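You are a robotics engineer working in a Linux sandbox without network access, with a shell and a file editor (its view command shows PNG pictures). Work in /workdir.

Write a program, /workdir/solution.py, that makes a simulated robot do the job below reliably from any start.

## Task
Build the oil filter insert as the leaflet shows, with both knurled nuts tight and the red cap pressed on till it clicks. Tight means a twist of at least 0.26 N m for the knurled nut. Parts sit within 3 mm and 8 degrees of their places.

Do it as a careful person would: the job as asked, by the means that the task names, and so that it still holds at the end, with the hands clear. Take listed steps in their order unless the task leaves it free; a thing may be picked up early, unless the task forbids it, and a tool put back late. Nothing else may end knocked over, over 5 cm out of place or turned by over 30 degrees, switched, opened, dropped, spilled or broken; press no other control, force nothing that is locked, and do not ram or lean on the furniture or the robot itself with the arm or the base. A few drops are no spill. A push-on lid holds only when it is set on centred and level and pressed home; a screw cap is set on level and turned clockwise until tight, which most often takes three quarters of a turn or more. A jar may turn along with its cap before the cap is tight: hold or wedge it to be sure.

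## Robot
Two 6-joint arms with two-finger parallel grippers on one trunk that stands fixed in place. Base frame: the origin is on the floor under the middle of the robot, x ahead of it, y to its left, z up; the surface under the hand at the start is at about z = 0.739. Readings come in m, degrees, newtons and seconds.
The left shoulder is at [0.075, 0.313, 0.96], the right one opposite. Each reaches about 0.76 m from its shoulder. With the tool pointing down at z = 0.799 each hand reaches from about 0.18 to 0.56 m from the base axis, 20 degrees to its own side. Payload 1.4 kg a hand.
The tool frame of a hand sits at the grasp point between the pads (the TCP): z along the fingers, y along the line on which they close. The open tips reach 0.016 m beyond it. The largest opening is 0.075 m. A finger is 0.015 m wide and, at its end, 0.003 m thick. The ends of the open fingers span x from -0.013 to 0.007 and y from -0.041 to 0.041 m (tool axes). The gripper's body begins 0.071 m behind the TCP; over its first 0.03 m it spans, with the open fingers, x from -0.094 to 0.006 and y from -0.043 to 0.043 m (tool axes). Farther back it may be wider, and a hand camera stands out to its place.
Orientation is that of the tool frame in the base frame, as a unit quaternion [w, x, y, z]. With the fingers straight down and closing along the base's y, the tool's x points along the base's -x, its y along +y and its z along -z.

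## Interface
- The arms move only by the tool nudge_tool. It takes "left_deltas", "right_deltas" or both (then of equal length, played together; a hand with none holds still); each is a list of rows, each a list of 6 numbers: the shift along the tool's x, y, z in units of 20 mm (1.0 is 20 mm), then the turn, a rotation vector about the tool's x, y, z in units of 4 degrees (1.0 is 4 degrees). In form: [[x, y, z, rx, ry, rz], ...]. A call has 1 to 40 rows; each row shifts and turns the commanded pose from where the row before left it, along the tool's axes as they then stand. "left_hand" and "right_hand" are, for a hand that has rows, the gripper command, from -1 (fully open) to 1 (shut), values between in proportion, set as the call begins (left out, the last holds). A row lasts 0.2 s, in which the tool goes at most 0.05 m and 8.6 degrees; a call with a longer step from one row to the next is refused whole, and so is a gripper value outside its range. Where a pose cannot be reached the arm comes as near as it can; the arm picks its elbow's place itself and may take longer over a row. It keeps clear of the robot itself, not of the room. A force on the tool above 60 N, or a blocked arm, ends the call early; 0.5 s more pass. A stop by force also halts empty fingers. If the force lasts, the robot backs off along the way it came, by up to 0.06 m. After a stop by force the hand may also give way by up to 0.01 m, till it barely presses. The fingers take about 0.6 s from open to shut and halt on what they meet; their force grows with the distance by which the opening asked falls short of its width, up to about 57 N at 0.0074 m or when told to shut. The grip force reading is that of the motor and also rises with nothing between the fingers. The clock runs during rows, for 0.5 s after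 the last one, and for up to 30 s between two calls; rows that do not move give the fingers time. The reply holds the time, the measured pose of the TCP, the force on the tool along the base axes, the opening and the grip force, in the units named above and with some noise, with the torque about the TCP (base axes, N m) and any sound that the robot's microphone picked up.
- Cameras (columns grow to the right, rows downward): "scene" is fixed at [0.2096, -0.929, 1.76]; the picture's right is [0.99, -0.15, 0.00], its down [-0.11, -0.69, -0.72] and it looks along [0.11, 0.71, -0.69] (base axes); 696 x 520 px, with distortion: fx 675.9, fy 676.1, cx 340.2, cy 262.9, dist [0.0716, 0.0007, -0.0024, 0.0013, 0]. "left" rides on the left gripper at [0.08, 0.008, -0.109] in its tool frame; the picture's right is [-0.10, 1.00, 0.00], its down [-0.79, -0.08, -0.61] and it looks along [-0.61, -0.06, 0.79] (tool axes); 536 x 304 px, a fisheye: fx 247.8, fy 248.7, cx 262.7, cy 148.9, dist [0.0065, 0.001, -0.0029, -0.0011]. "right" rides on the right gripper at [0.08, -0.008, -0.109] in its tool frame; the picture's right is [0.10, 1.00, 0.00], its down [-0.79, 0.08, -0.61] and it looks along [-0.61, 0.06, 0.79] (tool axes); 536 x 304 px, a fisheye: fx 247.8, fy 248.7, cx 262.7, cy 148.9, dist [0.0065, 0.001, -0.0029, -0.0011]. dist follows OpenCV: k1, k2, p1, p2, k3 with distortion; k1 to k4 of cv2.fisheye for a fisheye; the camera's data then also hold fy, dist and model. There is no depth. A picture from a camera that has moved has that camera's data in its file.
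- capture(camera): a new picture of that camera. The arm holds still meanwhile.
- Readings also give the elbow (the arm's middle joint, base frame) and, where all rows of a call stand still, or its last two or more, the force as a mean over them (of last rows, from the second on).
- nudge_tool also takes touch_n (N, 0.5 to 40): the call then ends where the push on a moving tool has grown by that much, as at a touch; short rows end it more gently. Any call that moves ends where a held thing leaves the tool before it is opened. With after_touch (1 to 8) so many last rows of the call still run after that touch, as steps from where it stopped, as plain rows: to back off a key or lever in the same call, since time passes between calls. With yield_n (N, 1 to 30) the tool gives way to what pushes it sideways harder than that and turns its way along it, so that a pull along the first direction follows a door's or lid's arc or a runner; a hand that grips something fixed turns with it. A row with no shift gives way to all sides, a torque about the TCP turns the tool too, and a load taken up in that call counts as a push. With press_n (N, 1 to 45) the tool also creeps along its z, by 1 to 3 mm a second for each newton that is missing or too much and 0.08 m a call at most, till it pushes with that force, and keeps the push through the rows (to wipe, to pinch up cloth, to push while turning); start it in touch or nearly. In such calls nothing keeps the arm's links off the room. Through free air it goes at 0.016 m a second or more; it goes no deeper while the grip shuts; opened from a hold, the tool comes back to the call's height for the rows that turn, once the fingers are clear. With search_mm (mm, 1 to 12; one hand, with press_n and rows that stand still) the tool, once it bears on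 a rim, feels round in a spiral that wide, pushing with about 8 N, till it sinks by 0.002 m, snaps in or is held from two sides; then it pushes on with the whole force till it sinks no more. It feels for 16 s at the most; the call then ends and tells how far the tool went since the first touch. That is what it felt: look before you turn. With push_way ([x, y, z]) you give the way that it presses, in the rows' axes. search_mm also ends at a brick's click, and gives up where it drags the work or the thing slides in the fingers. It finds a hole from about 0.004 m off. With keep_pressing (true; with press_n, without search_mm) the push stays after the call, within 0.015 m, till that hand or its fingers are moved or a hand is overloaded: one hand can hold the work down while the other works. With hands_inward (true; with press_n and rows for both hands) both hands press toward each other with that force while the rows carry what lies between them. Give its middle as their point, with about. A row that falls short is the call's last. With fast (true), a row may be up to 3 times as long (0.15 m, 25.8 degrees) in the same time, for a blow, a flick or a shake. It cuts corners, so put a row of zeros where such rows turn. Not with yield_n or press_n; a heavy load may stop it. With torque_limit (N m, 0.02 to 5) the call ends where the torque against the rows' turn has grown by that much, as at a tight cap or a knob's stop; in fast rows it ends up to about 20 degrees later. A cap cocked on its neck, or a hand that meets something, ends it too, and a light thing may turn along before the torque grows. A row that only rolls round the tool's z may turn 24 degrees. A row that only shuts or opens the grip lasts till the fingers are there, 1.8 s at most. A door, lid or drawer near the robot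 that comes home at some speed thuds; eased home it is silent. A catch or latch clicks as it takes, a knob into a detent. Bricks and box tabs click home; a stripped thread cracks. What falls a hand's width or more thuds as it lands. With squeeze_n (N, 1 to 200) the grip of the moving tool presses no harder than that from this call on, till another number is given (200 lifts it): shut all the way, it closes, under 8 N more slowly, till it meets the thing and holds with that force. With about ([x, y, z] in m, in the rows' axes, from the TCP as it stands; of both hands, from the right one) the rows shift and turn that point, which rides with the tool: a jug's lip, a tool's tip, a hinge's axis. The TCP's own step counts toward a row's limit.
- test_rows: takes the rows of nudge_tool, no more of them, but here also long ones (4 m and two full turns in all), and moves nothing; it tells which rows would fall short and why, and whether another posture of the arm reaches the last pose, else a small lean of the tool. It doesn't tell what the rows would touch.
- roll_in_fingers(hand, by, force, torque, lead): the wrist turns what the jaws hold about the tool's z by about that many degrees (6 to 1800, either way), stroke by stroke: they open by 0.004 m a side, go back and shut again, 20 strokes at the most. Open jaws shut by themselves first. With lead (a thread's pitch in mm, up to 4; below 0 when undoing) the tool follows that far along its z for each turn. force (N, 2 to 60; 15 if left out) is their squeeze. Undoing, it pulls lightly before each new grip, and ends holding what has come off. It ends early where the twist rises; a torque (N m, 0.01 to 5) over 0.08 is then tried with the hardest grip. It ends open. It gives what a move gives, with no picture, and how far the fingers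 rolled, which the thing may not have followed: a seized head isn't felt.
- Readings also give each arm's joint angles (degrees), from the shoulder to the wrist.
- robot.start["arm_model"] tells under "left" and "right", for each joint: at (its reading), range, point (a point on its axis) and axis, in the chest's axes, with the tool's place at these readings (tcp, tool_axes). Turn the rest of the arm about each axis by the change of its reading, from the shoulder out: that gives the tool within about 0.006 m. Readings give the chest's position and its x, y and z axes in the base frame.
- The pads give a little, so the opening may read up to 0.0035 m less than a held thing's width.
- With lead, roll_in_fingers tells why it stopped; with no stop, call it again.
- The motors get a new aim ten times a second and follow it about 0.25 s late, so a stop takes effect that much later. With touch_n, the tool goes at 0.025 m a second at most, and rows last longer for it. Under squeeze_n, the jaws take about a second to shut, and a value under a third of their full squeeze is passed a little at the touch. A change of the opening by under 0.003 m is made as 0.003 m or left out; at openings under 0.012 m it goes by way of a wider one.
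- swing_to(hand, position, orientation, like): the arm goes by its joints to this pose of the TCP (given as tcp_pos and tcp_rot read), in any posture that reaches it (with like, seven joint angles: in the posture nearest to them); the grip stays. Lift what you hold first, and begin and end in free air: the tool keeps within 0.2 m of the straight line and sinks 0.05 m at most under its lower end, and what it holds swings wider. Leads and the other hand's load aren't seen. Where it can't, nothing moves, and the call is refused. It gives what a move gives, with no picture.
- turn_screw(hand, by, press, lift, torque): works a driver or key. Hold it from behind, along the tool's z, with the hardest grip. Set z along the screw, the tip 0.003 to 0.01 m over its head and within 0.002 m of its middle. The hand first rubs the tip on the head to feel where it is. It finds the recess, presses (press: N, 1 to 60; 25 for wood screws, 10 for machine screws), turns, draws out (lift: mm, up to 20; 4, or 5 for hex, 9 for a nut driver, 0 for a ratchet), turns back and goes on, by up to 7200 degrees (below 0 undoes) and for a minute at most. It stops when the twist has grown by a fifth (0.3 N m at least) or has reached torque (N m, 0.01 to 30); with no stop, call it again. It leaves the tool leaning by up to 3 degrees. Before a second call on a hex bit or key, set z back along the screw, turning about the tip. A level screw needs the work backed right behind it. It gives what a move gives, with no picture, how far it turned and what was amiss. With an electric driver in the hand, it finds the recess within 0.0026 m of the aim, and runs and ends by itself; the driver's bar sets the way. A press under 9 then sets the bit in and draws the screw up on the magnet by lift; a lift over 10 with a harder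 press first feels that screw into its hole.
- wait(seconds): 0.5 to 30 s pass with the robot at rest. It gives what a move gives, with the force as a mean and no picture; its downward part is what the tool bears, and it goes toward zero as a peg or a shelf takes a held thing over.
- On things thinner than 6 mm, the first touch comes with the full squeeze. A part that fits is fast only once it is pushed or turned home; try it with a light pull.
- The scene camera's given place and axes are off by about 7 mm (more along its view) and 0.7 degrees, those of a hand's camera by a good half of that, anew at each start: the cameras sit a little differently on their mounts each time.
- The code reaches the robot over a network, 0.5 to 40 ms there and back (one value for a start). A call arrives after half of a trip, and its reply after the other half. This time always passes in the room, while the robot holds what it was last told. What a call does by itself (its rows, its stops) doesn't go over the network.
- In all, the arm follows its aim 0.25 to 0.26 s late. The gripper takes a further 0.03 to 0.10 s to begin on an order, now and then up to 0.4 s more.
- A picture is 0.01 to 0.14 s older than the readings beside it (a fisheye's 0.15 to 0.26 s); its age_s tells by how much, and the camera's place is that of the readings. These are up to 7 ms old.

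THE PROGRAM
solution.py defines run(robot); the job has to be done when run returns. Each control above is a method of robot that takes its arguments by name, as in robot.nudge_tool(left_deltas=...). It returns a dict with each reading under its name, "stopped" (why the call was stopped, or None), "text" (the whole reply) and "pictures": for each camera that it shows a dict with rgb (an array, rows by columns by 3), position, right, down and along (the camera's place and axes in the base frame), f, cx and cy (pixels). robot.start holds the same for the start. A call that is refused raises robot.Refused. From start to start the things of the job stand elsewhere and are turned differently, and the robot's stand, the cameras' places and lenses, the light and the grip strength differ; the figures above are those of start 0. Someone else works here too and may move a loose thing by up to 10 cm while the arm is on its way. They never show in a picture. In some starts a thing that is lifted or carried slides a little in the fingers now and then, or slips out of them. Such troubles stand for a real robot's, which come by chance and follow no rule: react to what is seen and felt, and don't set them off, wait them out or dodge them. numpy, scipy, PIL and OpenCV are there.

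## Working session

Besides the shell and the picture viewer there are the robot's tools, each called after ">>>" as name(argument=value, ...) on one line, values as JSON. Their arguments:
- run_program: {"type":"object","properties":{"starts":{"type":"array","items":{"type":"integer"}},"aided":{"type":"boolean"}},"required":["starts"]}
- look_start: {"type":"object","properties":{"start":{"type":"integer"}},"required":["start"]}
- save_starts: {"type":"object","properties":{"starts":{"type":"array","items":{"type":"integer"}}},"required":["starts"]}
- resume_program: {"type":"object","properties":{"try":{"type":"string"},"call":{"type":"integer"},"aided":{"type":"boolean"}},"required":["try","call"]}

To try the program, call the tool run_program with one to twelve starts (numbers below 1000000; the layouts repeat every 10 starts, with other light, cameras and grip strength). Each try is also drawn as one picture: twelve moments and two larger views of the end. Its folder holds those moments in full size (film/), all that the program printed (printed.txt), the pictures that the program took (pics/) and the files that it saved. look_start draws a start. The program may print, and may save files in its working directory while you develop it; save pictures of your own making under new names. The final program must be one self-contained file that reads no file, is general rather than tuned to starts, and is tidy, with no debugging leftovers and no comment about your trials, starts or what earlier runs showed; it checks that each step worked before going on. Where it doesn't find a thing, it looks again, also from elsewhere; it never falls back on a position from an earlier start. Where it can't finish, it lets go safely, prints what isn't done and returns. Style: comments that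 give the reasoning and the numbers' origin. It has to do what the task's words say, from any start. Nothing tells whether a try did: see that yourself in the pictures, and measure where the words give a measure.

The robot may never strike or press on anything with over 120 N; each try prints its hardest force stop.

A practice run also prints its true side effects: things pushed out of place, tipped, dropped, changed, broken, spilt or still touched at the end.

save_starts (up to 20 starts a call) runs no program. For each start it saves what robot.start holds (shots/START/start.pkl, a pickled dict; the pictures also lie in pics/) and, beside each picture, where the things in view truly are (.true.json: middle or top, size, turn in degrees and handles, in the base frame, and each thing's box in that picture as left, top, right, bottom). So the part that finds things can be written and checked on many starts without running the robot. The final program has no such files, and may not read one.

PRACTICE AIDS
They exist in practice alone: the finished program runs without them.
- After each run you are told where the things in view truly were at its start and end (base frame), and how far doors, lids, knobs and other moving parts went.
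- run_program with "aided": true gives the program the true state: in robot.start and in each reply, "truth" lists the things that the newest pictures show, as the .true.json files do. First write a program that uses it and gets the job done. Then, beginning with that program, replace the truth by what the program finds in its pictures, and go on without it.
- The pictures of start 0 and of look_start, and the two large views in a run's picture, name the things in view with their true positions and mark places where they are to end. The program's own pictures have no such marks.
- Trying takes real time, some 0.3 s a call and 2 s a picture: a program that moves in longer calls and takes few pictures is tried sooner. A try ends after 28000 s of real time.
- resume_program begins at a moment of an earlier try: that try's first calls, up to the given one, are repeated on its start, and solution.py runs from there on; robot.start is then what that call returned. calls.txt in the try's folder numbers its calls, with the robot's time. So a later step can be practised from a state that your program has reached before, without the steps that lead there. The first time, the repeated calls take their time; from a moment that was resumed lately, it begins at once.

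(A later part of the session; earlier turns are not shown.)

```bash
cd /workdir && cat src/f_arm.py && cat src/k_job.py
```

```text
# ---------------------------------------------------------------- one arm

class Arm:
    """Moves one arm in the world. Postures q are joint readings, with the right arm's signs."""
    ROW_SHIFT, ROW_TURN = 28 * MM, 6 * DEG  # well inside a row's limits of 50 mm and 8.6 degrees
    # Friction lets a motor trail its aim by up to SLACK, and its gears let the link trail the
    # motor by up to LASH. Both were measured by moving the joints to and fro.
    SLACK = np.array([0.12, 0.3, 0.2, 0.17, 0.17, 0.15]) * DEG
    LASH = np.array([0.115, 0, 0, 0, 0.07, 0.04]) * DEG
    STIFFNESS = np.array([80, 80, 80, 10, 10, 10])  # N m per radian, from torque against deflection
    REST = 3  # still rows at the end of a move; with fewer the arm is still swinging when read

    def __init__(self, robot, name, world):
        self.robot, self.name, self.side = robot, name, 1 if name == "left" else -1
        self.foot = np.array(robot.start["chest position"]) + [0.06, 0.3 * self.side, 0]
        self.lash, self.opening = np.zeros(6), OPEN
        self.load = 0.0  # the upward force on the held thing, or with the fingertips, that the aim allows for
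        self.heard = ""
        self.read(robot.start)
        self.forget_aim()
        self.first_picture = robot.start["pictures"][name]
        mount = inv(self.read_pose) @ given_pose(self.first_picture)
        self.model = ArmModel(pose(self.foot - world), mount)
        self.held, self.grip = None, None  # the thing in the fingers, and its pose in the tool's frame

    def read(self, reply):
        """Takes in a reply. Joint angles and tool pose are both rounded, so they are merged."""
        self.reply = reply
        self.width = reply[self.name + "_width"]
        self.heard += reply.get("heard") or ""
        w, *xyz = reply[self.name + "_tcp_rot"]
        self.read_pose = pose(reply[self.name + "_tcp_pos"], Rotation.from_quat([*xyz, w]).as_matrix())
        q = np.delete(reply[self.name + "_joint angles"], 2) * DEG
        if self.side > 0:
            q = q * [-1, 1, 1, 1, -1, -1] + [0, 0, 0, 0, np.pi, 0]
        T, points, axes = chain(q)
        J = motion_per_joint(points, axes, T[:3, 3])
        rounding = np.diag(np.r_[[0.1 * MM] * 3, [0.04 * DEG] * 3] ** 2) / (0.035 * DEG) ** 2
        self.motors = q + J.T @ np.linalg.solve(J @ J.T + rounding, offset(self.read_pose, shifted(T, self.foot)))

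    @property
    def q(self):
        return self.motors - self.lash

    @property
    def lead(self):
        return self.slack + self.lash

    @property
    def tool(self):
        return self.model.tool(self.q)

    @property
    def carried(self):
        return self.tool @ self.grip

    def send(self, postures, opening=None, **options):
        """One row for each posture. Tells whether a torque limit ended the move."""
        if opening is not None:
            self.opening = opening
            options[self.name + "_hand"] = float(np.clip(1 - 2 * opening / OPEN, -1, 1))
        for first in range(0, len(postures), 40):
            part = np.vstack([self.aim, postures[first:first + 40]])
            T = chain(part)[0]
            steps = inv(T[:-1]) @ T[1:]
            rows = np.c_[steps[:, :3, 3] / (20 * MM), rot_log(steps[:, :3, :3]) / (4 * DEG)]
            options[self.name + "_deltas"] = rows.round(5).tolist()
            before = self.motors
            try:
                self.read(self.robot.nudge_tool(**options))
            except self.robot.Refused as refusal:
                raise Trouble(f"the {self.name} arm refused a move: {refusal}") from refusal
            self.take_up(part, before)
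            stopped = self.reply["stopped"]
            if stopped:
                self.forget_aim()
            self.check_hold()
            if stopped and "torque_limit" not in options:
                raise Trouble(f"the {self.name} arm was {stopped}")
            if stopped:
                return True
        return False

    def check_hold(self):
        if self.held and self.width < 6 * MM:
            name, self.held, self.load = self.held.shape.name, None, 0.0
            raise Trouble(f"the {name} slipped out of the fingers")

    def take_up(self, aims, before):
        """Keeps track of slack and lash along a path of aims, which moved the motors from before."""
        path = []
        for aim in aims[1:]:
            self.aim, self.slack = aim, np.clip(self.slack + aim - self.aim, -self.SLACK, self.SLACK)
            path.append(aim - self.slack)
        for step in np.diff([before, *(path - path[-1] + self.motors)], axis=0):
            self.lash = np.clip(self.lash + step, -self.LASH, self.LASH)

    def forget_aim(self):
        """After a stop, the robot aims at where the arm is."""
        self.aim, (self.slack, self.droop) = self.motors, np.zeros((2, 6))
        self.load = max(self.load, 0.0)

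    def strain(self, q):
        """How far the soft joints give way to the load at the posture q."""
        T, points, axes = self.model.links(q)
        at = point(T @ self.grip, self.held.shape.height / 2 * EZ) if self.held else point(T, FINGERTIP)
        return motion_per_joint(points, axes, at)[2] * self.load / self.STIFFNESS

    @property
    def meant(self):
        """The posture that the aim stands for; droop is by how much the arm misses it."""
        return self.aim - self.lead - self.strain(self.q)

    @property
    def target(self):
        """Where the tool would be if nothing but the load acted on it."""
        return self.model.tool(self.meant - self.droop)

    def bear(self, load, step=1.0):
        """Takes up a load by step newtons a row, without moving. A load below 0 presses down."""
        rows, unloaded = int(abs(load - self.load) / step) + 2, self.aim - self.strain(self.q)
        self.load = load
        ramp = list(np.linspace(self.aim, unloaded + self.strain(self.q), rows))
        return self.send(ramp[1:] + ramp[-1:] * self.REST)

    def push(self, force):
        """Presses down with that force for a moment. Kept up, more than 30 N count as a blocked arm."""
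        load, unloaded = self.load, self.aim - self.strain(self.q)
        self.load = -force
        peak, self.load = unloaded + self.strain(self.q), load
        self.send(self.rows_to(self.aim, peak) + [peak] + self.rows_to(peak, self.aim) + [self.aim] * self.REST)

    def rest(self, rows=1, **options):
        return self.send([self.aim] * rows, **options)

    def rows_to(self, a, b):
        """Postures from a to b that start and end gently."""
        T = chain(np.linspace(a, b, 9))[0]
        steps = inv(T[:-1]) @ T[1:]
        count = 8 * max(norm(steps[:, :3, 3], axis=1).max() / self.ROW_SHIFT,
                        norm(rot_log(steps[:, :3, :3]), axis=1).max() / self.ROW_TURN)
        speed = np.r_[0.3, 0.7, np.ones(int(count)), 0.7, 0.3]
        return list(a + np.outer(np.cumsum(speed) / speed.sum(), b - a))

    def follow(self, corners, **options):
        """Goes through free air by way of these postures."""
        corners = [self.aim, *(q + self.strain(q) for q in corners)]
        rows = [q for a, b in zip(corners, corners[1:]) for q in self.rows_to(a, b)]
        self.send(rows + rows[-1:] * self.REST, **options)
        if abs(self.q - self.meant).max() > 4 * DEG:
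            self.forget_aim()
            raise Trouble(f"the {self.name} arm fell short")
        # The robot's own aim is not told, and rounding lets this copy of it drift.
        self.aim = self.aim + (0.1 if self.held else 0.4) * (self.q - self.meant)
        self.droop = self.meant - self.q

    def line(self, T, start, step):
        """Poses along the straight line from the pose start to T."""
        d = offset(T, start)
        count = int(max(norm(d[:3]) / step, norm(d[3:]) / self.ROW_TURN) + 0.999) or 1
        return [moved(start, d * k / count) for k in range(1, count + 1)]

    def trace(self, poses, **options):
        """Takes the tool through the poses, one a row, with the aim leading by the dead band."""
        q, room = self.model.joints(np.array([self.target, *poses]))
        if room[1:].min() < min(room[0], 0) - 1 * DEG:
            raise Trouble(f"the {self.name} arm does not reach there")
        rows, lead, most = [], self.lead, self.SLACK + self.LASH
        for posture, step in zip(q[1:], np.diff(q, axis=0)):
            lead = np.clip(lead + 8 * step, -most, most)
            rows.append(self.meant + posture - q[0] + lead + self.strain(posture))
        return self.send(rows + rows[-1:] * self.REST, **options)

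    def glide(self, T, step=8 * MM, **options):
        """Goes along a straight line to T, by at most step a row."""
        return self.trace(self.line(T, self.target, step), **options)

    def approach(self, T, legs, back=None):
        """Glides to T through free air. Every call ends half a millimetre off at random, so the
        droop is averaged over stops at these distances (mm) before T; going back would add slack."""
        back = unit(self.target[:3, 3] - T[:3, 3]) if back is None else back
        for count, left in enumerate((*legs, 0)):
            self.glide(shifted(T, back * left * MM))
            self.droop = self.droop + (self.meant - self.q - self.droop) / (1.4 + 0.5 * count)

    def view(self, picture):
        return View(picture, self.model.camera(self.q), hand_blockers(self.width, self.model.mount))

    def look(self):
        """A new picture. It is a quarter of a second old, so the arm first stands that long."""
        self.read(self.robot.wait(seconds=0.5))
        self.check_hold()
        return self.view(self.robot.capture(camera=self.name)["pictures"][self.name])

    def balls(self, q, width, loaded=True):
        """The hand, the arm's links and the held thing as balls in the world, for each posture."""
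        T, points, axes = self.model.links(q)
        own = hand_balls(width)
        if self.held and loaded:
            load = self.held.shape.balls
            own = np.vstack([own, np.c_[apply(self.grip, load[:, :3]), load[:, 3]]])
        motor = points[..., 4:5, :] - 30 * MM * axes[..., 4:5, :]  # the fifth joint's stands out along its axis
        centres = np.concatenate([apply(T, own[:, :3]), LINK_BALLS @ points[..., 1:5, :], motor], -2)
        return centres, np.r_[own[:, 3], [LINK_RADIUS] * (len(LINK_BALLS) + 1)]


# Balls on the links, as blends of shoulder, elbow, wrist and the hand's hub.
LINK_RADIUS = 45 * MM
LINK_BALLS = np.vstack([np.linspace([0.4, 0.6, 0, 0], [0, 1, 0, 0], 2),
                        np.linspace([0, 0.8, 0.2, 0], [0, 0, 1, 0], 5), [0, 0, 0.5, 0.5]])


# ---------------------------------------------------------------- the job

class Job(Handling):
    ATTEMPTS = 8  # at one seat, before giving up
    # A free nut reads 0.05 N m, and readings scatter by 0.1: FIRM is safely past the 0.26 asked
    # for. Pads that creep before that have to show ENOUGH, which is less than they gave in motion.
    FIRM, ENOUGH = 0.44, 0.29

    def __init__(self, robot):
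        super().__init__(robot)
        self.fast = []  # nuts that are tight, and the cap once it has clicked

    def to_do(self):
        return [seat for seat in self.seats
                if seat not in self.things or seat.shape in (NUT, CAP) and seat not in self.fast]

    def build(self):
        self.get_ready()
        self.look_around()
        attempts, in_doubt = collections.Counter(), False
        while self.to_do() or in_doubt:
            seat = (self.to_do() or self.seats[-1:])[0]
            # The plate covers all that went before, so that is looked over first.
            in_doubt |= seat.shape is PLATE and not attempts[seat]
            attempts[seat] += 1
            if attempts[seat] > 2 * self.ATTEMPTS:
                raise Trouble(f"too many attempts at the {seat.shape.name}")
            try:
                if in_doubt:
                    self.free_hands()
                    self.look_around(seat.shape)
                    in_doubt = False
                else:
                    self.work_on(seat)
            except Trouble as trouble:
                print(f"Looking again, since {trouble}.")
                say(' TROUBLE', self.arms[0].robot.n, trouble)
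                in_doubt = True

    def work_on(self, seat):
        if seat.shape is NUT and seat in self.things:
            return self.tighten(seat)
        if seat in self.things:
            _, arm, index, _ = self.plan([seat], seat)
            self.grasp(arm, seat, index)
            return self.click_on(arm)
        arm = self.fetch(seat)
        # A hand that leans far gives way at the wrist and cannot press; it takes the cap anew.
        if seat.shape is CAP and arm.held is seat and lean_of(arm.tool) > 138 * DEG:
            return self.click_on(arm)
        self.let_go(arm)

    def fetch(self, seat):
        """Sets a part in the seat, or down on its way there; returns the arm, which still holds it."""
        loose = [thing for thing in self.things if thing.shape is seat.shape and thing not in self.seats]
        if not loose:
            raise Trouble(f"no loose {seat.shape.name} is to be seen")
        in_the_way = [thing for thing in loose if norm(thing.middle[:2]) < BASE.radius]
        thing, arm, index, place = self.plan(in_the_way or loose, seat)
        say(arm.robot.n, seat.shape.name[:5], arm.name[0], '%.0f/%.0f' % (LEANS[index[1]] / DEG, seat.shape.holds[index[0]] * 1e3), '' if place is seat else 'STOPOVER', end='')
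        self.fast = [other for other in self.fast if other is not seat]
        self.grasp(arm, thing, index)
        arm.bear(WEIGHTS[thing.shape])
        self.lift(arm, thing, 4 * MM)
        for listener in self.arms:
            listener.heard = ""
        self.put(arm, place)
        return arm

    def strokes(self, nut):
        """The arm that turns the nut best, its grasp, and the headings at which a stroke starts and ends."""
        order, options = np.argsort(-wrap(SPINS)), []
        for arm in self.arms:
            cost = rate_grasps(Space(arm, self.posts(arm)), nut, NARROW + MM)[0]
            for lean, grasp, row in zip(LEANS, grasp_poses(NUT)[0, :, 0], cost):
                for fits, run in itertools.groupby(order, lambda k: row[k] < 0.7):
                    run = wrap(SPINS[list(run)])
                    half = min(np.ptp(run) / 2, 66 * DEG)
                    if fits and half > 10 * DEG:
                        options.append((half - 0.6 * abs(lean), arm, grasp, run.mean() + half, run.mean() - half))
        if not options:
            raise Trouble("no hand can turn the nut")
        return max(options, key=lambda option: option[0])[1:]

    def tighten(self, seat):
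        """Runs a nut down by its six turns, stroke by stroke: the leaning hand swings round the rod."""
        nut = Thing(NUT, upright([*seat.place[:2], PLATE_TOP + MM]))
        arm, grasp, first, last = self.strokes(nut)
        at = lambda heading: upright(nut.place, heading) @ grasp
        arc = lambda a, b, step: at(np.linspace(a, b, int(abs(a - b) / step) + 2)[1:])
        heading = lambda T: yaw_of(T @ inv(grasp))
        opening = 2 * (NUT.radius + NARROW + MM)
        self.stand_aside(self.other(arm))
        self.go_near(arm, at(first), opening)
        arm.approach(at(first), (14, 5))
        say(arm.robot.n, 'stroke', arm.name, round(180 - lean_of(grasp) / DEG), round(first / DEG), round(last / DEG), end='')
        turns, peaks = 0, []  # peaks are the twists reached since the nut last ran freely
        # Joint friction alone can pass 0.2 N m, so before the last turn it takes more to count.
        while turns < 9 and len(peaks) < 8 and sum(peak > self.FIRM for peak in peaks) < 1 + (turns < 5.5):
            arm.rest(4, opening=0)
            if abs(arm.width - 2 * NUT.radius) > 4 * MM:
                raise Trouble("the fingers missed the nut")
            step, limit = (3 * DEG, 0.2) if turns > 5.5 or peaks else (6 * DEG, 0.4)
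            stopped = arm.trace(arc(first, last, step), torque_limit=limit)
            reached = heading(arm.tool)
            turns += max(first - reached, 10 * DEG) / (2 * np.pi)
            peaks = peaks if first - reached < 45 * DEG else []
            # The faster the turn, the more twist creeping pads pass on.
            onward = np.arange(reached, last, -(2 + len(peaks) / 2) * DEG)[1:9]
            if stopped and len(onward):
                say('\n  turns %.2f' % turns, arm.robot.n, end='')
                peaks = [peak for peak in peaks + [self.twist(arm, at(onward))] if peak > 0.2]
            arm.rest(3, opening=opening)
            arm.trace(arc(heading(arm.target), first, 6 * DEG))
            arm.droop = (arm.droop + arm.meant - arm.q) / 2
        self.withdraw(arm)
        if max(peaks, default=0) < self.ENOUGH:
            raise Trouble("the nut does not get tight")
        seat.T = upright([*seat.place[:2], PLATE_TOP])
        self.fast.append(seat)

    def twist(self, arm, poses):
        """Turns on through the poses till the twist is firm; returns the most that two readings in a row gave."""
        readings, most = [0], 0
        for T in poses:
            arm.trace([T])
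            readings.append(arm.reply[arm.name + "_ft_torque"][2])
            say(' %.2f' % readings[-1], NUTYAW(arm), end='')
            most = max(most, np.mean(readings[-2:]))
            if most > self.FIRM or readings[-1] > 0.6 or (len(readings) > 4 and most < 0.15):
                break
        arm.glide(arm.tool)
        return most

    def click_on(self, arm):
        """Presses the held cap on, harder each time till it clicks, and lets it go. The fingers keep
        it level. The same push frees a shaft that sticks in the plate."""
        cap, give = arm.held, 2 * MM  # of pads and links, under the 6 N that keep the cap down in between
        arm.bear(-6, 2)
        for force in (22, 36, 48, 48):  # a push fit takes up to 38 N, and the links' give costs a tenth
            arm.push(force)
            self.raise_top(arm.carried[2, 3] + give - cap.place[2])
            note(str(force), offset(arm.carried, pose(CAP_LEVEL * EZ)), arm.heard)
            arm.glide(shifted(cap.T, -give * EZ) @ inv(arm.grip))
            if any("snap" in listener.heard for listener in self.arms) and cap.place[2] < CAP_LEVEL + 4 * MM and force > PRESS:
                self.raise_top(CAP_LEVEL - cap.place[2])
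                self.fast.append(cap)
                return self.let_go(arm)
        raise Trouble("the cap did not click")


def run(robot):
    job = Job(robot)
    try:
        job.build()
    except Trouble as trouble:
        print(f"Giving up: {trouble}.")
    try:
        job.free_hands()
        for arm in job.arms:
            job.stand_aside(arm)
    except Trouble as trouble:
        print(f"The hands are not clear: {trouble}.")
    left = [seat.shape.name + (" (set on, but not fast)" if seat in job.things else "") for seat in job.to_do()]
    print("Not done: " + ", ".join(left) + "." if left else "The oil filter insert is built.")
```

```bash
cd /workdir && cat src/c_parts.py && cat dev/common.py dev/main_a.py dev/main_f.py dev/t102.py
```

```text
# ---------------------------------------------------------------- the kit
# For clearance, what stands on the bench is a set of posts: upright boxes with rounded corners,
# as rows of x, y, yaw, half length, half width, rounding radius and top.

def post(centre, radius, top, half=(0, 0), yaw=0.0):
    return np.array([[centre[0], centre[1], yaw, *half, radius, top]])


def ball_row(a, b, radius, count):
    return np.c_[np.linspace(a, b, count), np.full(count, radius)]


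class Shape:
    """A part that is round about its z axis, measured in mm from its lowest point.

    sections are (from z, to z, radius there, radius here), circles are (z, radius) of the rims and
    colour borders that show, bores are (z, radius) of dark holes; more is any further outline.
    face is the height of the edges by which it is searched for, holds are the heights at which
    the fingers may take it, with their tips above floor, period is the turn after which it looks
    and fits the same, tilts are the angles of its axis at which it can rest on a flat top, and
    warm are the sections of brass, bronze or red plastic.
    """

    def __init__(self, name, sections, circles=(), bores=(), more=(), sides=None,
                 face=0, holds=(), floor=0, period=0, tilts=(0,), warm=(), paint=None, close_up=None):
        self.name, self.face, self.holds, self.period = name, face * MM, np.array(holds) * MM, period * DEG
        self.sections, self.floor, self.paint = np.array(sections, float) * MM, floor * MM, paint
        self.sides = self.sections if sides is None else self.sections[list(sides)]
        self.height, self.radius = self.sections[:, 1].max(), self.sections[:, 2:].max()
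        edges = [circle_edge(r * MM, z * MM) for z, r in circles]
        edges += [circle_edge(r * MM, z * MM, brighter=1) for z, r in bores]
        self.edges = np.vstack(edges + list(more) + [np.zeros((0, 10))])
        self.close_up = self.edges if close_up is None else np.vstack(close_up)
        self.balls = np.vstack([self.section_balls(*section) for section in self.sections])
        self.rests = [self.resting(tilt * DEG) for tilt in tilts]
        self.rim = self.rim_points(warm)

    def rim_points(self, warm):
        """Opposite pairs of points on the silhouette: z, radius, angle from its side toward its top
        end, and 1 where the part is warmer in colour than the bench, or -1."""
        rows, slim = [], self.height > 4 * self.radius
        for k, (low, high, r0, r1) in enumerate(self.sections):
            count, warmth = int((high - low) / min(18 * MM, self.height / 3) + 0.75), 1 if k in warm else -1
            rows += [(low + t * (high - low), r0 + t * (r1 - r0), angle, warmth)
                     for t in (np.arange(count) + 0.5) / count for angle in (0, np.pi)]
        foot, head = self.sections[[0, -1] if slim else [self.sections[:, 2].argmax()] * 2]
        for angle in np.linspace(0, np.pi, 3 if slim else 5 + int(self.radius / (13 * MM)))[1:-1]:
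            rows += [(foot[0], foot[2], angle - np.pi, warmth), (head[1], head[3], angle, warmth)]
        return np.array(rows)

    def resting(self, tilt):
        """The pose with that tilt in which the middle is over the origin and the lowest point at 0."""
        lowest = (self.sections[:, :2] * np.cos(tilt) - self.sections[:, 2:] * np.sin(tilt)).min()
        return pose([-self.height / 2 * np.sin(tilt), 0, -lowest], turn(1, tilt))

    @staticmethod
    def section_balls(low, high, *radii):
        radius, half = max(radii), (high - low) / 2
        if half >= radius:
            return ball_row((low + radius) * EZ, (high - radius) * EZ, radius, int(2 * half / radius))
        half = max(half, 3 * MM)
        centres = np.vstack([ring(r, int(r / (2 * MM)) + 3, low + half)
                             for r in np.arange(radius - half, 0, -16 * MM)] + [(low + half) * EZ])
        return np.c_[centres, np.full(len(centres), half)]

    def width_at(self, z):
        """What the pads, 8 mm to either side of z, close on."""
        low, high = self.sections[:, :2].T
        return 2 * self.sections[(low < z + 8 * MM) & (high > z - 8 * MM), 2:].max()

    def columns(self, T, grow=0.0):
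        low, high, radius = self.sections[:, 0], self.sections[:, 1], self.sections[:, 2:]
        radius = radius.max(1) if grow >= 0 else radius.min(1)
        return np.c_[T[:3, 3] + np.outer(low - grow, T[:3, 2]), np.tile(T[:3, 2], (len(low), 1)),
                     high - low + 2 * grow, radius + grow]

    def posts(self, T):
        axis, rows = T[:3, 2], []
        level = norm(axis[:2])
        if self.radius > self.height and level > 0.04:  # a leaning disc fills little of its box
            return np.vstack([post(centre, radius, centre[2] + radius)
                              for centre, radius in zip(apply(T, self.balls[:, :3]), self.balls[:, 3])])
        for low, high, *radii in self.sections:
            middle, half = point(T, (low + high) / 2 * EZ), (high - low) / 2
            top = middle[2] + half * abs(axis[2]) + max(radii) * level
            # Seen from above, a leaning cylinder is a box whose corners are the rounder the steeper it is.
            corner = max(radii) * abs(axis[2])
            rows.append(post(middle, corner, top, (half * level, max(radii) - corner),
                             np.arctan2(axis[1], axis[0])))
        return np.vstack(rows)

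    def outline(self, view, T, others=()):
        """The edges that show in the view with the thing at T among other columns."""
        eye = point(inv(T), view.eye)
        far, bearing = np.hypot(eye[0], eye[1]) + 1e-9, np.arctan2(eye[1], eye[0])
        edges = [self.close_up if norm(eye) < 0.27 else self.edges]
        for low, high, r0, r1 in self.sides:
            grazing = (r0 + (eye[2] - low) * (r1 - r0) / (high - low)) / far
            for side in (-1, 1) if abs(grazing) < 0.9 else ():
                out = turn(2, bearing + side * np.arccos(grazing))[:, 0]
                edges.append(line_edge(out * r0 + EZ * low, out * r1 + EZ * high, out))
        outline = carried(T, np.vstack(edges))
        hiding = np.vstack([self.columns(T, -0.15 * MM), np.reshape(others, (-1, 8))])
        return outline[view.sees(outline[:, :3], hiding)]

    def tint(self, views, T, others=()):
        """About 1 where the views show the shape's paint, if it has any, with the thing at T."""
        if self.paint is None:
            return 1.0
        spots, hue = apply(T, self.paint[0]), self.paint[1]
        light = np.vstack([sample(v.light, v.pixels(spots))[v.sees(spots, others)] for v in views] + [np.ones(3)])
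        return np.median(np.log(light + DARKNESS) @ hue)


class Block(Shape):
    """A rack: a box on the bench, with its half sides and its top in mm."""

    def __init__(self, name, half, top, period):
        self.half = np.array(half) * MM
        super().__init__(name, [(0, top, min(half), min(half))], more=[box_edge(self.half, top * MM)],
                         sides=[], face=top, period=period)

    def posts(self, T):
        return post(T[:3, 3], 0, self.height, self.half, yaw_of(T))


class Thing:
    """A shape at its pose T. It has to rise by depth to come free of what it sits in or on; on
    the way down, the close fit begins at the height mouth."""

    def __init__(self, shape, T, depth=0.0, mouth=None):
        self.shape, self.T, self.depth, self.mouth = shape, T, depth, depth if mouth is None else mouth

    @property
    def place(self):
        return self.T[:3, 3]

    @property
    def middle(self):
        return point(self.T, self.shape.height / 2 * EZ)


def gear_teeth():
    """24 teeth between the radii of 23 and 27 mm; the first is 4.5 degrees from the square's axis."""
    angles = (15 * np.arange(24)[:, None] + 4.5 + [-4.7, -1.7, 1.7, 4.7]).ravel() * DEG
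    corners = turn(2, angles)[:, :, 0] * np.tile([23, 27, 27, 23], 24)[:, None] * MM + 14 * MM * EZ
    along = unit(np.roll(corners, -1, 0) - corners)
    return np.c_[(np.roll(corners, -1, 0) + corners) / 2, along, np.cross(along, EZ), np.zeros(96)]


def square_edges(levels):
    """The edges of each face of a square post, given as (z, half side) in mm."""
    edges = []
    for (low, a), (high, b) in zip(levels, levels[1:]):
        corners = np.array([[a, -a, low], [a, a, low], [b, b, high], [b, -b, high]]) * MM
        out = unit(np.array([high - low, 0, a - b]))
        edges += [line_edge(corners[k - 1], corners[k], out, 0, 0.7 * MM) for k in range(3)]
    return np.vstack([carried(upright(0 * EZ, yaw * DEG), np.vstack(edges)) for yaw in range(0, 360, 90)])


# Weights for the logarithms of red, green and blue light. They give 1 for a pale red cap and for
# the plate's yellow rings, and about 0 for grey steel; wood and brass give about 0 with RED, too.
RED, YELLOW = np.array([1, -1.6, 0.6]) / 1.3, np.array([0.5, 0.5, -1]) / 1.1
DISC_TOP, PLATE_TOP, CAP_LEVEL = 40 * MM, 146 * MM, 178 * MM
PITCH_RADIUS = 60 * MM
STATIONS = ring(PITCH_RADIUS, 10, phase=np.pi / 2)[:, :2]
ROD_PLACES, SOCKETS = STATIONS[[0, 5]], STATIONS[[1, 2, 3, 4, 6, 7, 8, 9]]
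BASE = Shape("base", [(8, 40, 78, 78)], circles=[(40, 78)], bores=[(40, 12.5)], sides=[],
             more=[circle_edge(8.5 * MM, DISC_TOP, s, 1) for s in SOCKETS])
BASE_FOOT = Block("base", (90, 90), 8, 90)
ROD = Shape("rod", [(0, 116, 4, 4), (116, 122, 4, 2)], circles=[(122, 2)])
RACK = Block("candle rack", (52.7, 52.7), 24, 90)
HOLDER = Block("shaft holder", (26, 84), 32, 180)
BUSH = Shape("bush", [(0, 2, 10, 12), (2, 17, 12, 12), (17, 29, 18, 17.6)], sides=[1, 2],
             circles=[(2, 12), (17, 18), (29, 17.6)], bores=[(29, 8.4)], face=29, holds=[23], floor=17,
             tilts=[0, 180, 90, 68], warm=[0, 1, 2])
SHAFT = Shape("shaft", [(0, 26, 7, 7), (26, 32, 12, 12), (32, 106, 9, 9), (106, 138, 7, 7),
                        (138, 151, 6, 6), (151, 161, 2.5, 2.5)], sides=[0, 1, 2, 3],
              circles=[(26, 12), (32, 12), (106, 9), (138, 7)], holds=[70, 92, 122], period=90, tilts=[92.5, 0])
SQUARE = square_edges([(1, 5), (12, 5), (15, 2.5)])  # the shaft's, from the level of the gear's foot
CANDLE = Shape("candle", [(0, 16, 8, 8), (16, 24, 11, 11), (24, 108, 10.5, 10.5), (108, 116, 11, 11),
                          (116, 119, 7, 7), (119, 127, 7, 3)],
               circles=[(16, 11), (24, 11), (108, 11), (116, 11), (116, 7), (127, 3)], holds=[78, 98, 112],
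               tilts=[90, 0], warm=[1, 3])
TUBE = Shape("tube", [(0, 100, 8, 8)], circles=[(0, 8), (100, 8)], bores=[(100, 5.2)],
             holds=[50, 70, 83, 94], tilts=[90, 0])
PLATE = Shape("top plate", [(0, 6, 75, 75), (6, 22, 17.5, 17.5)], circles=[(6, 75), (22, 17.5)],
              bores=[(22, 7.6)], sides=[1], face=6, holds=[15], floor=6, period=180,
              more=[circle_edge(7.6 * MM, 6 * MM, s) for s in SOCKETS]
              + [circle_edge(r * MM, 6 * MM, s) for s in ROD_PLACES for r in (4.6, 9.3)],
              paint=(np.vstack([ring(7 * MM, 6, 6 * MM) + [*s, 0] for s in ROD_PLACES]), YELLOW))
NUT = Shape("nut", [(0, 4, 10, 10), (4, 16, 12.8, 12.8)], circles=[(0, 10), (4, 12.8), (16, 12.8)],
            bores=[(16, 4.2)], sides=[1], face=16, holds=[9], tilts=[0, 180, 90], warm=[0, 1])
GEAR_HOLE = box_edge((5.7 * MM, 5.7 * MM), 14 * MM, 1, 0.8 * MM)
GEAR = Shape("gear", [(0, 14, 27, 27)], circles=[(14, 24)], sides=[], face=14, holds=[8], period=90,
             more=[GEAR_HOLE], close_up=[GEAR_HOLE, gear_teeth()])
CAP = Shape("cap", [(0, 13, 9, 9), (13, 15, 9, 7)], circles=[(0, 9), (13, 9)], bores=[(0, 3)], sides=[0],
            face=13, holds=[8], paint=(ring(5 * MM, 8, 9 * MM), RED), tilts=[0, 180, 90], warm=[0, 1])
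STOWAGE = {  # what each rack holds: shape, where its foot is, and how deep it sits, in mm
    RACK: [(CANDLE, (x, y, 8), 16) for x in (-28, 28) for y in (-28, 28)],
    HOLDER: [(SHAFT, (0, 0, 6), 26), (TUBE, (0, -58, 32), 23), (TUBE, (0, 58, 32), 23)]}
WEIGHTS = {BUSH: 1.2, SHAFT: 2.4, CANDLE: 0.8, TUBE: 0.9, PLATE: 3.0, NUT: 0.5, GEAR: 1.9, CAP: 0.0}  # newtons
STEPS = [  # the leaflet's: shape, places (the far candles first), and foot, depth and mouth in mm
    (BUSH, [(0, 0)], 23, 17, 17), (SHAFT, [(0, 0)], 26, 26, 26),
    (CANDLE, SOCKETS[np.argsort(-SOCKETS[:, 0])], 24, 16, 16), (TUBE, ROD_PLACES, 40, 122, 122),
    (PLATE, [(0, 0)], 140, 47, 35), (NUT, ROD_PLACES, 152.3, 9.7, 9.7),
    (GEAR, [(0, 0)], 162.5, 24.5, 12), (CAP, [(0, 0)], CAP_LEVEL / MM, 9, 9)]
KIT = {RACK: 2, HOLDER: 1, **{shape: len(places) for shape, places, *_ in STEPS}}

import sys,pickle,time,copy,traceback; sys.path.insert(0,'/workdir/dev')
import ck
from rec import Rec
np.set_printoptions(precision=1,suppress=True,linewidth=200)
SC=np.r_[[1e3]*3,[1/DEG]*3]
LOG=open('log.txt','w');SHOTS=open('shots.bin','wb');PRESS=0;JOB=[None]
def say(*a,end='\n'): print(*a,end=end,file=LOG,flush=True)
def note(tag,d,*more): say(' '+tag,','.join('%.1f'%x for x in (d*SC)[:3]),*more,end='')
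def NUTYAW(arm): return ''
def hook(cls,name):
    def deco(f):
        old=getattr(cls,name);setattr(cls,name,lambda *a,**k:f(old,*a,**k))
    return deco
def checkpoint(b,name='ck'): ck.dump(b.__dict__,'%s%d.pkl'%(name,b.arms[0].robot.n),globals())
@hook(Arm,'look')
def _(old,a):
    v=old(a);b=JOB[0]
    ck.dump(dict(n=a.robot.n,arm=a.name,view=v,T0=v.T,tool=a.tool,width=a.width,things=[(t.shape,next((x.carried for x in b.arms if x.held is t),t.T)) for t in b.things],k=b.things.index(a.held) if a.held else None,truth=a.robot.log[-1][3].get('truth')),SHOTS,globals());return v
@hook(Job,'work_on')
def _(old,b,seat): checkpoint(b);old(b,seat);say()
@hook(Job,'take_stock')
def _(old,b,step):
    checkpoint(b,'st');say(b.arms[0].robot.n,'stock',len(b.views),end='');old(b,step);say(' lacking',[s.name for s in KIT if b.lacking(s)])
@hook(Job,'free_hands')
def _(old,b): checkpoint(b,'tr');old(b)
@hook(Job,'__init__')
def _(old,b,robot):
    JOB[0]=b
    if robot.n:
        b.__dict__=ck.load(RESUME,globals(),robot);skip=['get_ready']+['look_around']*('/st' not in RESUME)
        b.__dict__.setdefault('tried',[])
        for a in b.arms: a.read(robot.start)
        for k in skip:
            def once(*a,k=k,old=getattr(Job,k)):
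                setattr(Job,k,old)
                if k=='look_around' and '/tr' in RESUME: b.free_hands();b.look_around((b.to_do() or b.seats[-1:])[0].shape)
            setattr(Job,k,once)
    else: old(b,robot)
RESUME='/workdir/runs/'+open('/workdir/tmp/resume.txt').read().strip()+'.pkl'
real_run=run
def run(robot):
    robot=Rec(robot,int(RESUME.split('/')[-1][2:-4]) if robot.start.get('clock',9)>1 else 0)
    try: real_run(robot)
    except KeyboardInterrupt: pass
    finally: pickle.dump(robot.log,open('log.pkl','wb'))
PRESS=0
import os,json
RNG=np.random.default_rng(int.from_bytes(os.urandom(4),'little'))
def state(arm):
    T={t['name']:t for t in arm.reply['truth']};b,s=T['bronze bush'],T['drive shaft']
    return np.r_[(np.array(s['centre'])-b['centre'])*1e3-[0,0,69],b['yaw'],s['yaw'],s.get('tilt',0),b['centre'][2]*1e3,arm.width*1e3]
def record(*a):
    say(*a)
@hook(Job,'lower')
def _(old,b,arm,goal,place):
    if arm.held.shape is not SHAFT: return old(b,arm,goal,place)
    mouth=pose(13*MM*EZ)
    def at(level,a=0,side=0,tilt=0,c=0): return moved(goal@mouth,np.r_[side*MM*np.cos(a),side*MM*np.sin(a),level*MM,tilt*DEG*np.cos(c),tilt*DEG*np.sin(c),0])@inv(mouth)@inv(arm.grip)
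    arm.approach(at(28.5),(6,4,2),EZ);arm.trace([at(z) for z in(26,24,22,20)])
    s0=last=state(arm);say('\nstart',s0)
    for k,tag in enumerate(open('/workdir/tmp/exp.txt').read().split()):
        tag=RNG.choice(tag.split('|'));a,c=RNG.uniform(0,6.28,2);t=2.5*('t' in tag);side=1.5 if 's' in tag else 3
        if tag[0]=='A': P=[at(z,a,side,t,c) for z in np.r_[20,20,np.linspace(20,1,17),np.linspace(1,20,17)]]
        if tag[0]=='B': P=[at(z,a+i*.05,side,t,c) for i,z in enumerate([20]+[10,1,10,20]*9)]
        if tag[0]=='F': P=[at(z,a+i*.05,side,t,c) for i,z in enumerate([20]+[8,-4,-4,8,20]*7)]
        if tag[0]=='C': P=[at(5,a+x,side,t,c) for x in np.linspace(0,6.28,37)]
        if tag[0]=='D': P=[at(19,a+x,side,t,c) for x in np.linspace(0,6.28,37)]
        try: arm.trace(P)
        except Trouble as e: say(e)
        s=state(arm);ev=abs(wrap(s[3]-last[3],360))>6 or abs(wrap(s[4]-last[4],360))>2.5 or abs(s[6]-s0[6])>1.5
        say('X',tag,int(ev),s);last=s
        if abs(s[6]-s0[6])>1.5 or s[5]>5 or s[2]>25 or abs(s[7]-s0[7])>1 or arm.reply['stopped']: break
    raise KeyboardInterrupt
"""RUN lo hi: motion + bush/shaft/plate truth"""
import pickle,sys,numpy as np
from scipy.spatial.transform import Rotation
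np.set_printoptions(precision=1,suppress=True,linewidth=200)
run=sys.argv[1];lo,hi=map(int,sys.argv[2:4]);prev={};t0=0
print('==',run)
for n,k,a,r in pickle.load(open('../runs/%s/log.pkl'%run,'rb')):
    if k=='capture': continue
    for h in('left','right'):
        p=np.array(r[h+'_tcp_pos'])*1e3
        if lo<=n<=hi and h+'_deltas' in a:
            rows=np.array(a[h+'_deltas']);w,*x=r[h+'_tcp_rot'];R=Rotation.from_quat([*x,w]).as_matrix()
            T={t['name'].split()[-1][0]:t for t in r['truth'] if t['name'] in('bronze bush','drive shaft','top plate')[:2+(n>400)]}
            print(n,len(rows),'%.1fs'%(r['clock']-t0),'cmd',R@rows[:,:3].sum(0)*20,'got',p-prev[h],'F',np.array(r[h+'_ft_force']),'w%.1f'%(r[h+'_width']*1e3),*['%s%s %.0f'%(k,(np.array(t['centre'])*1e3)%100,t['yaw']) for k,t in T.items()],(r['stopped'] or '')[:18],r.get('heard') or '')
        prev[h]=p
    t0=r['clock']
```

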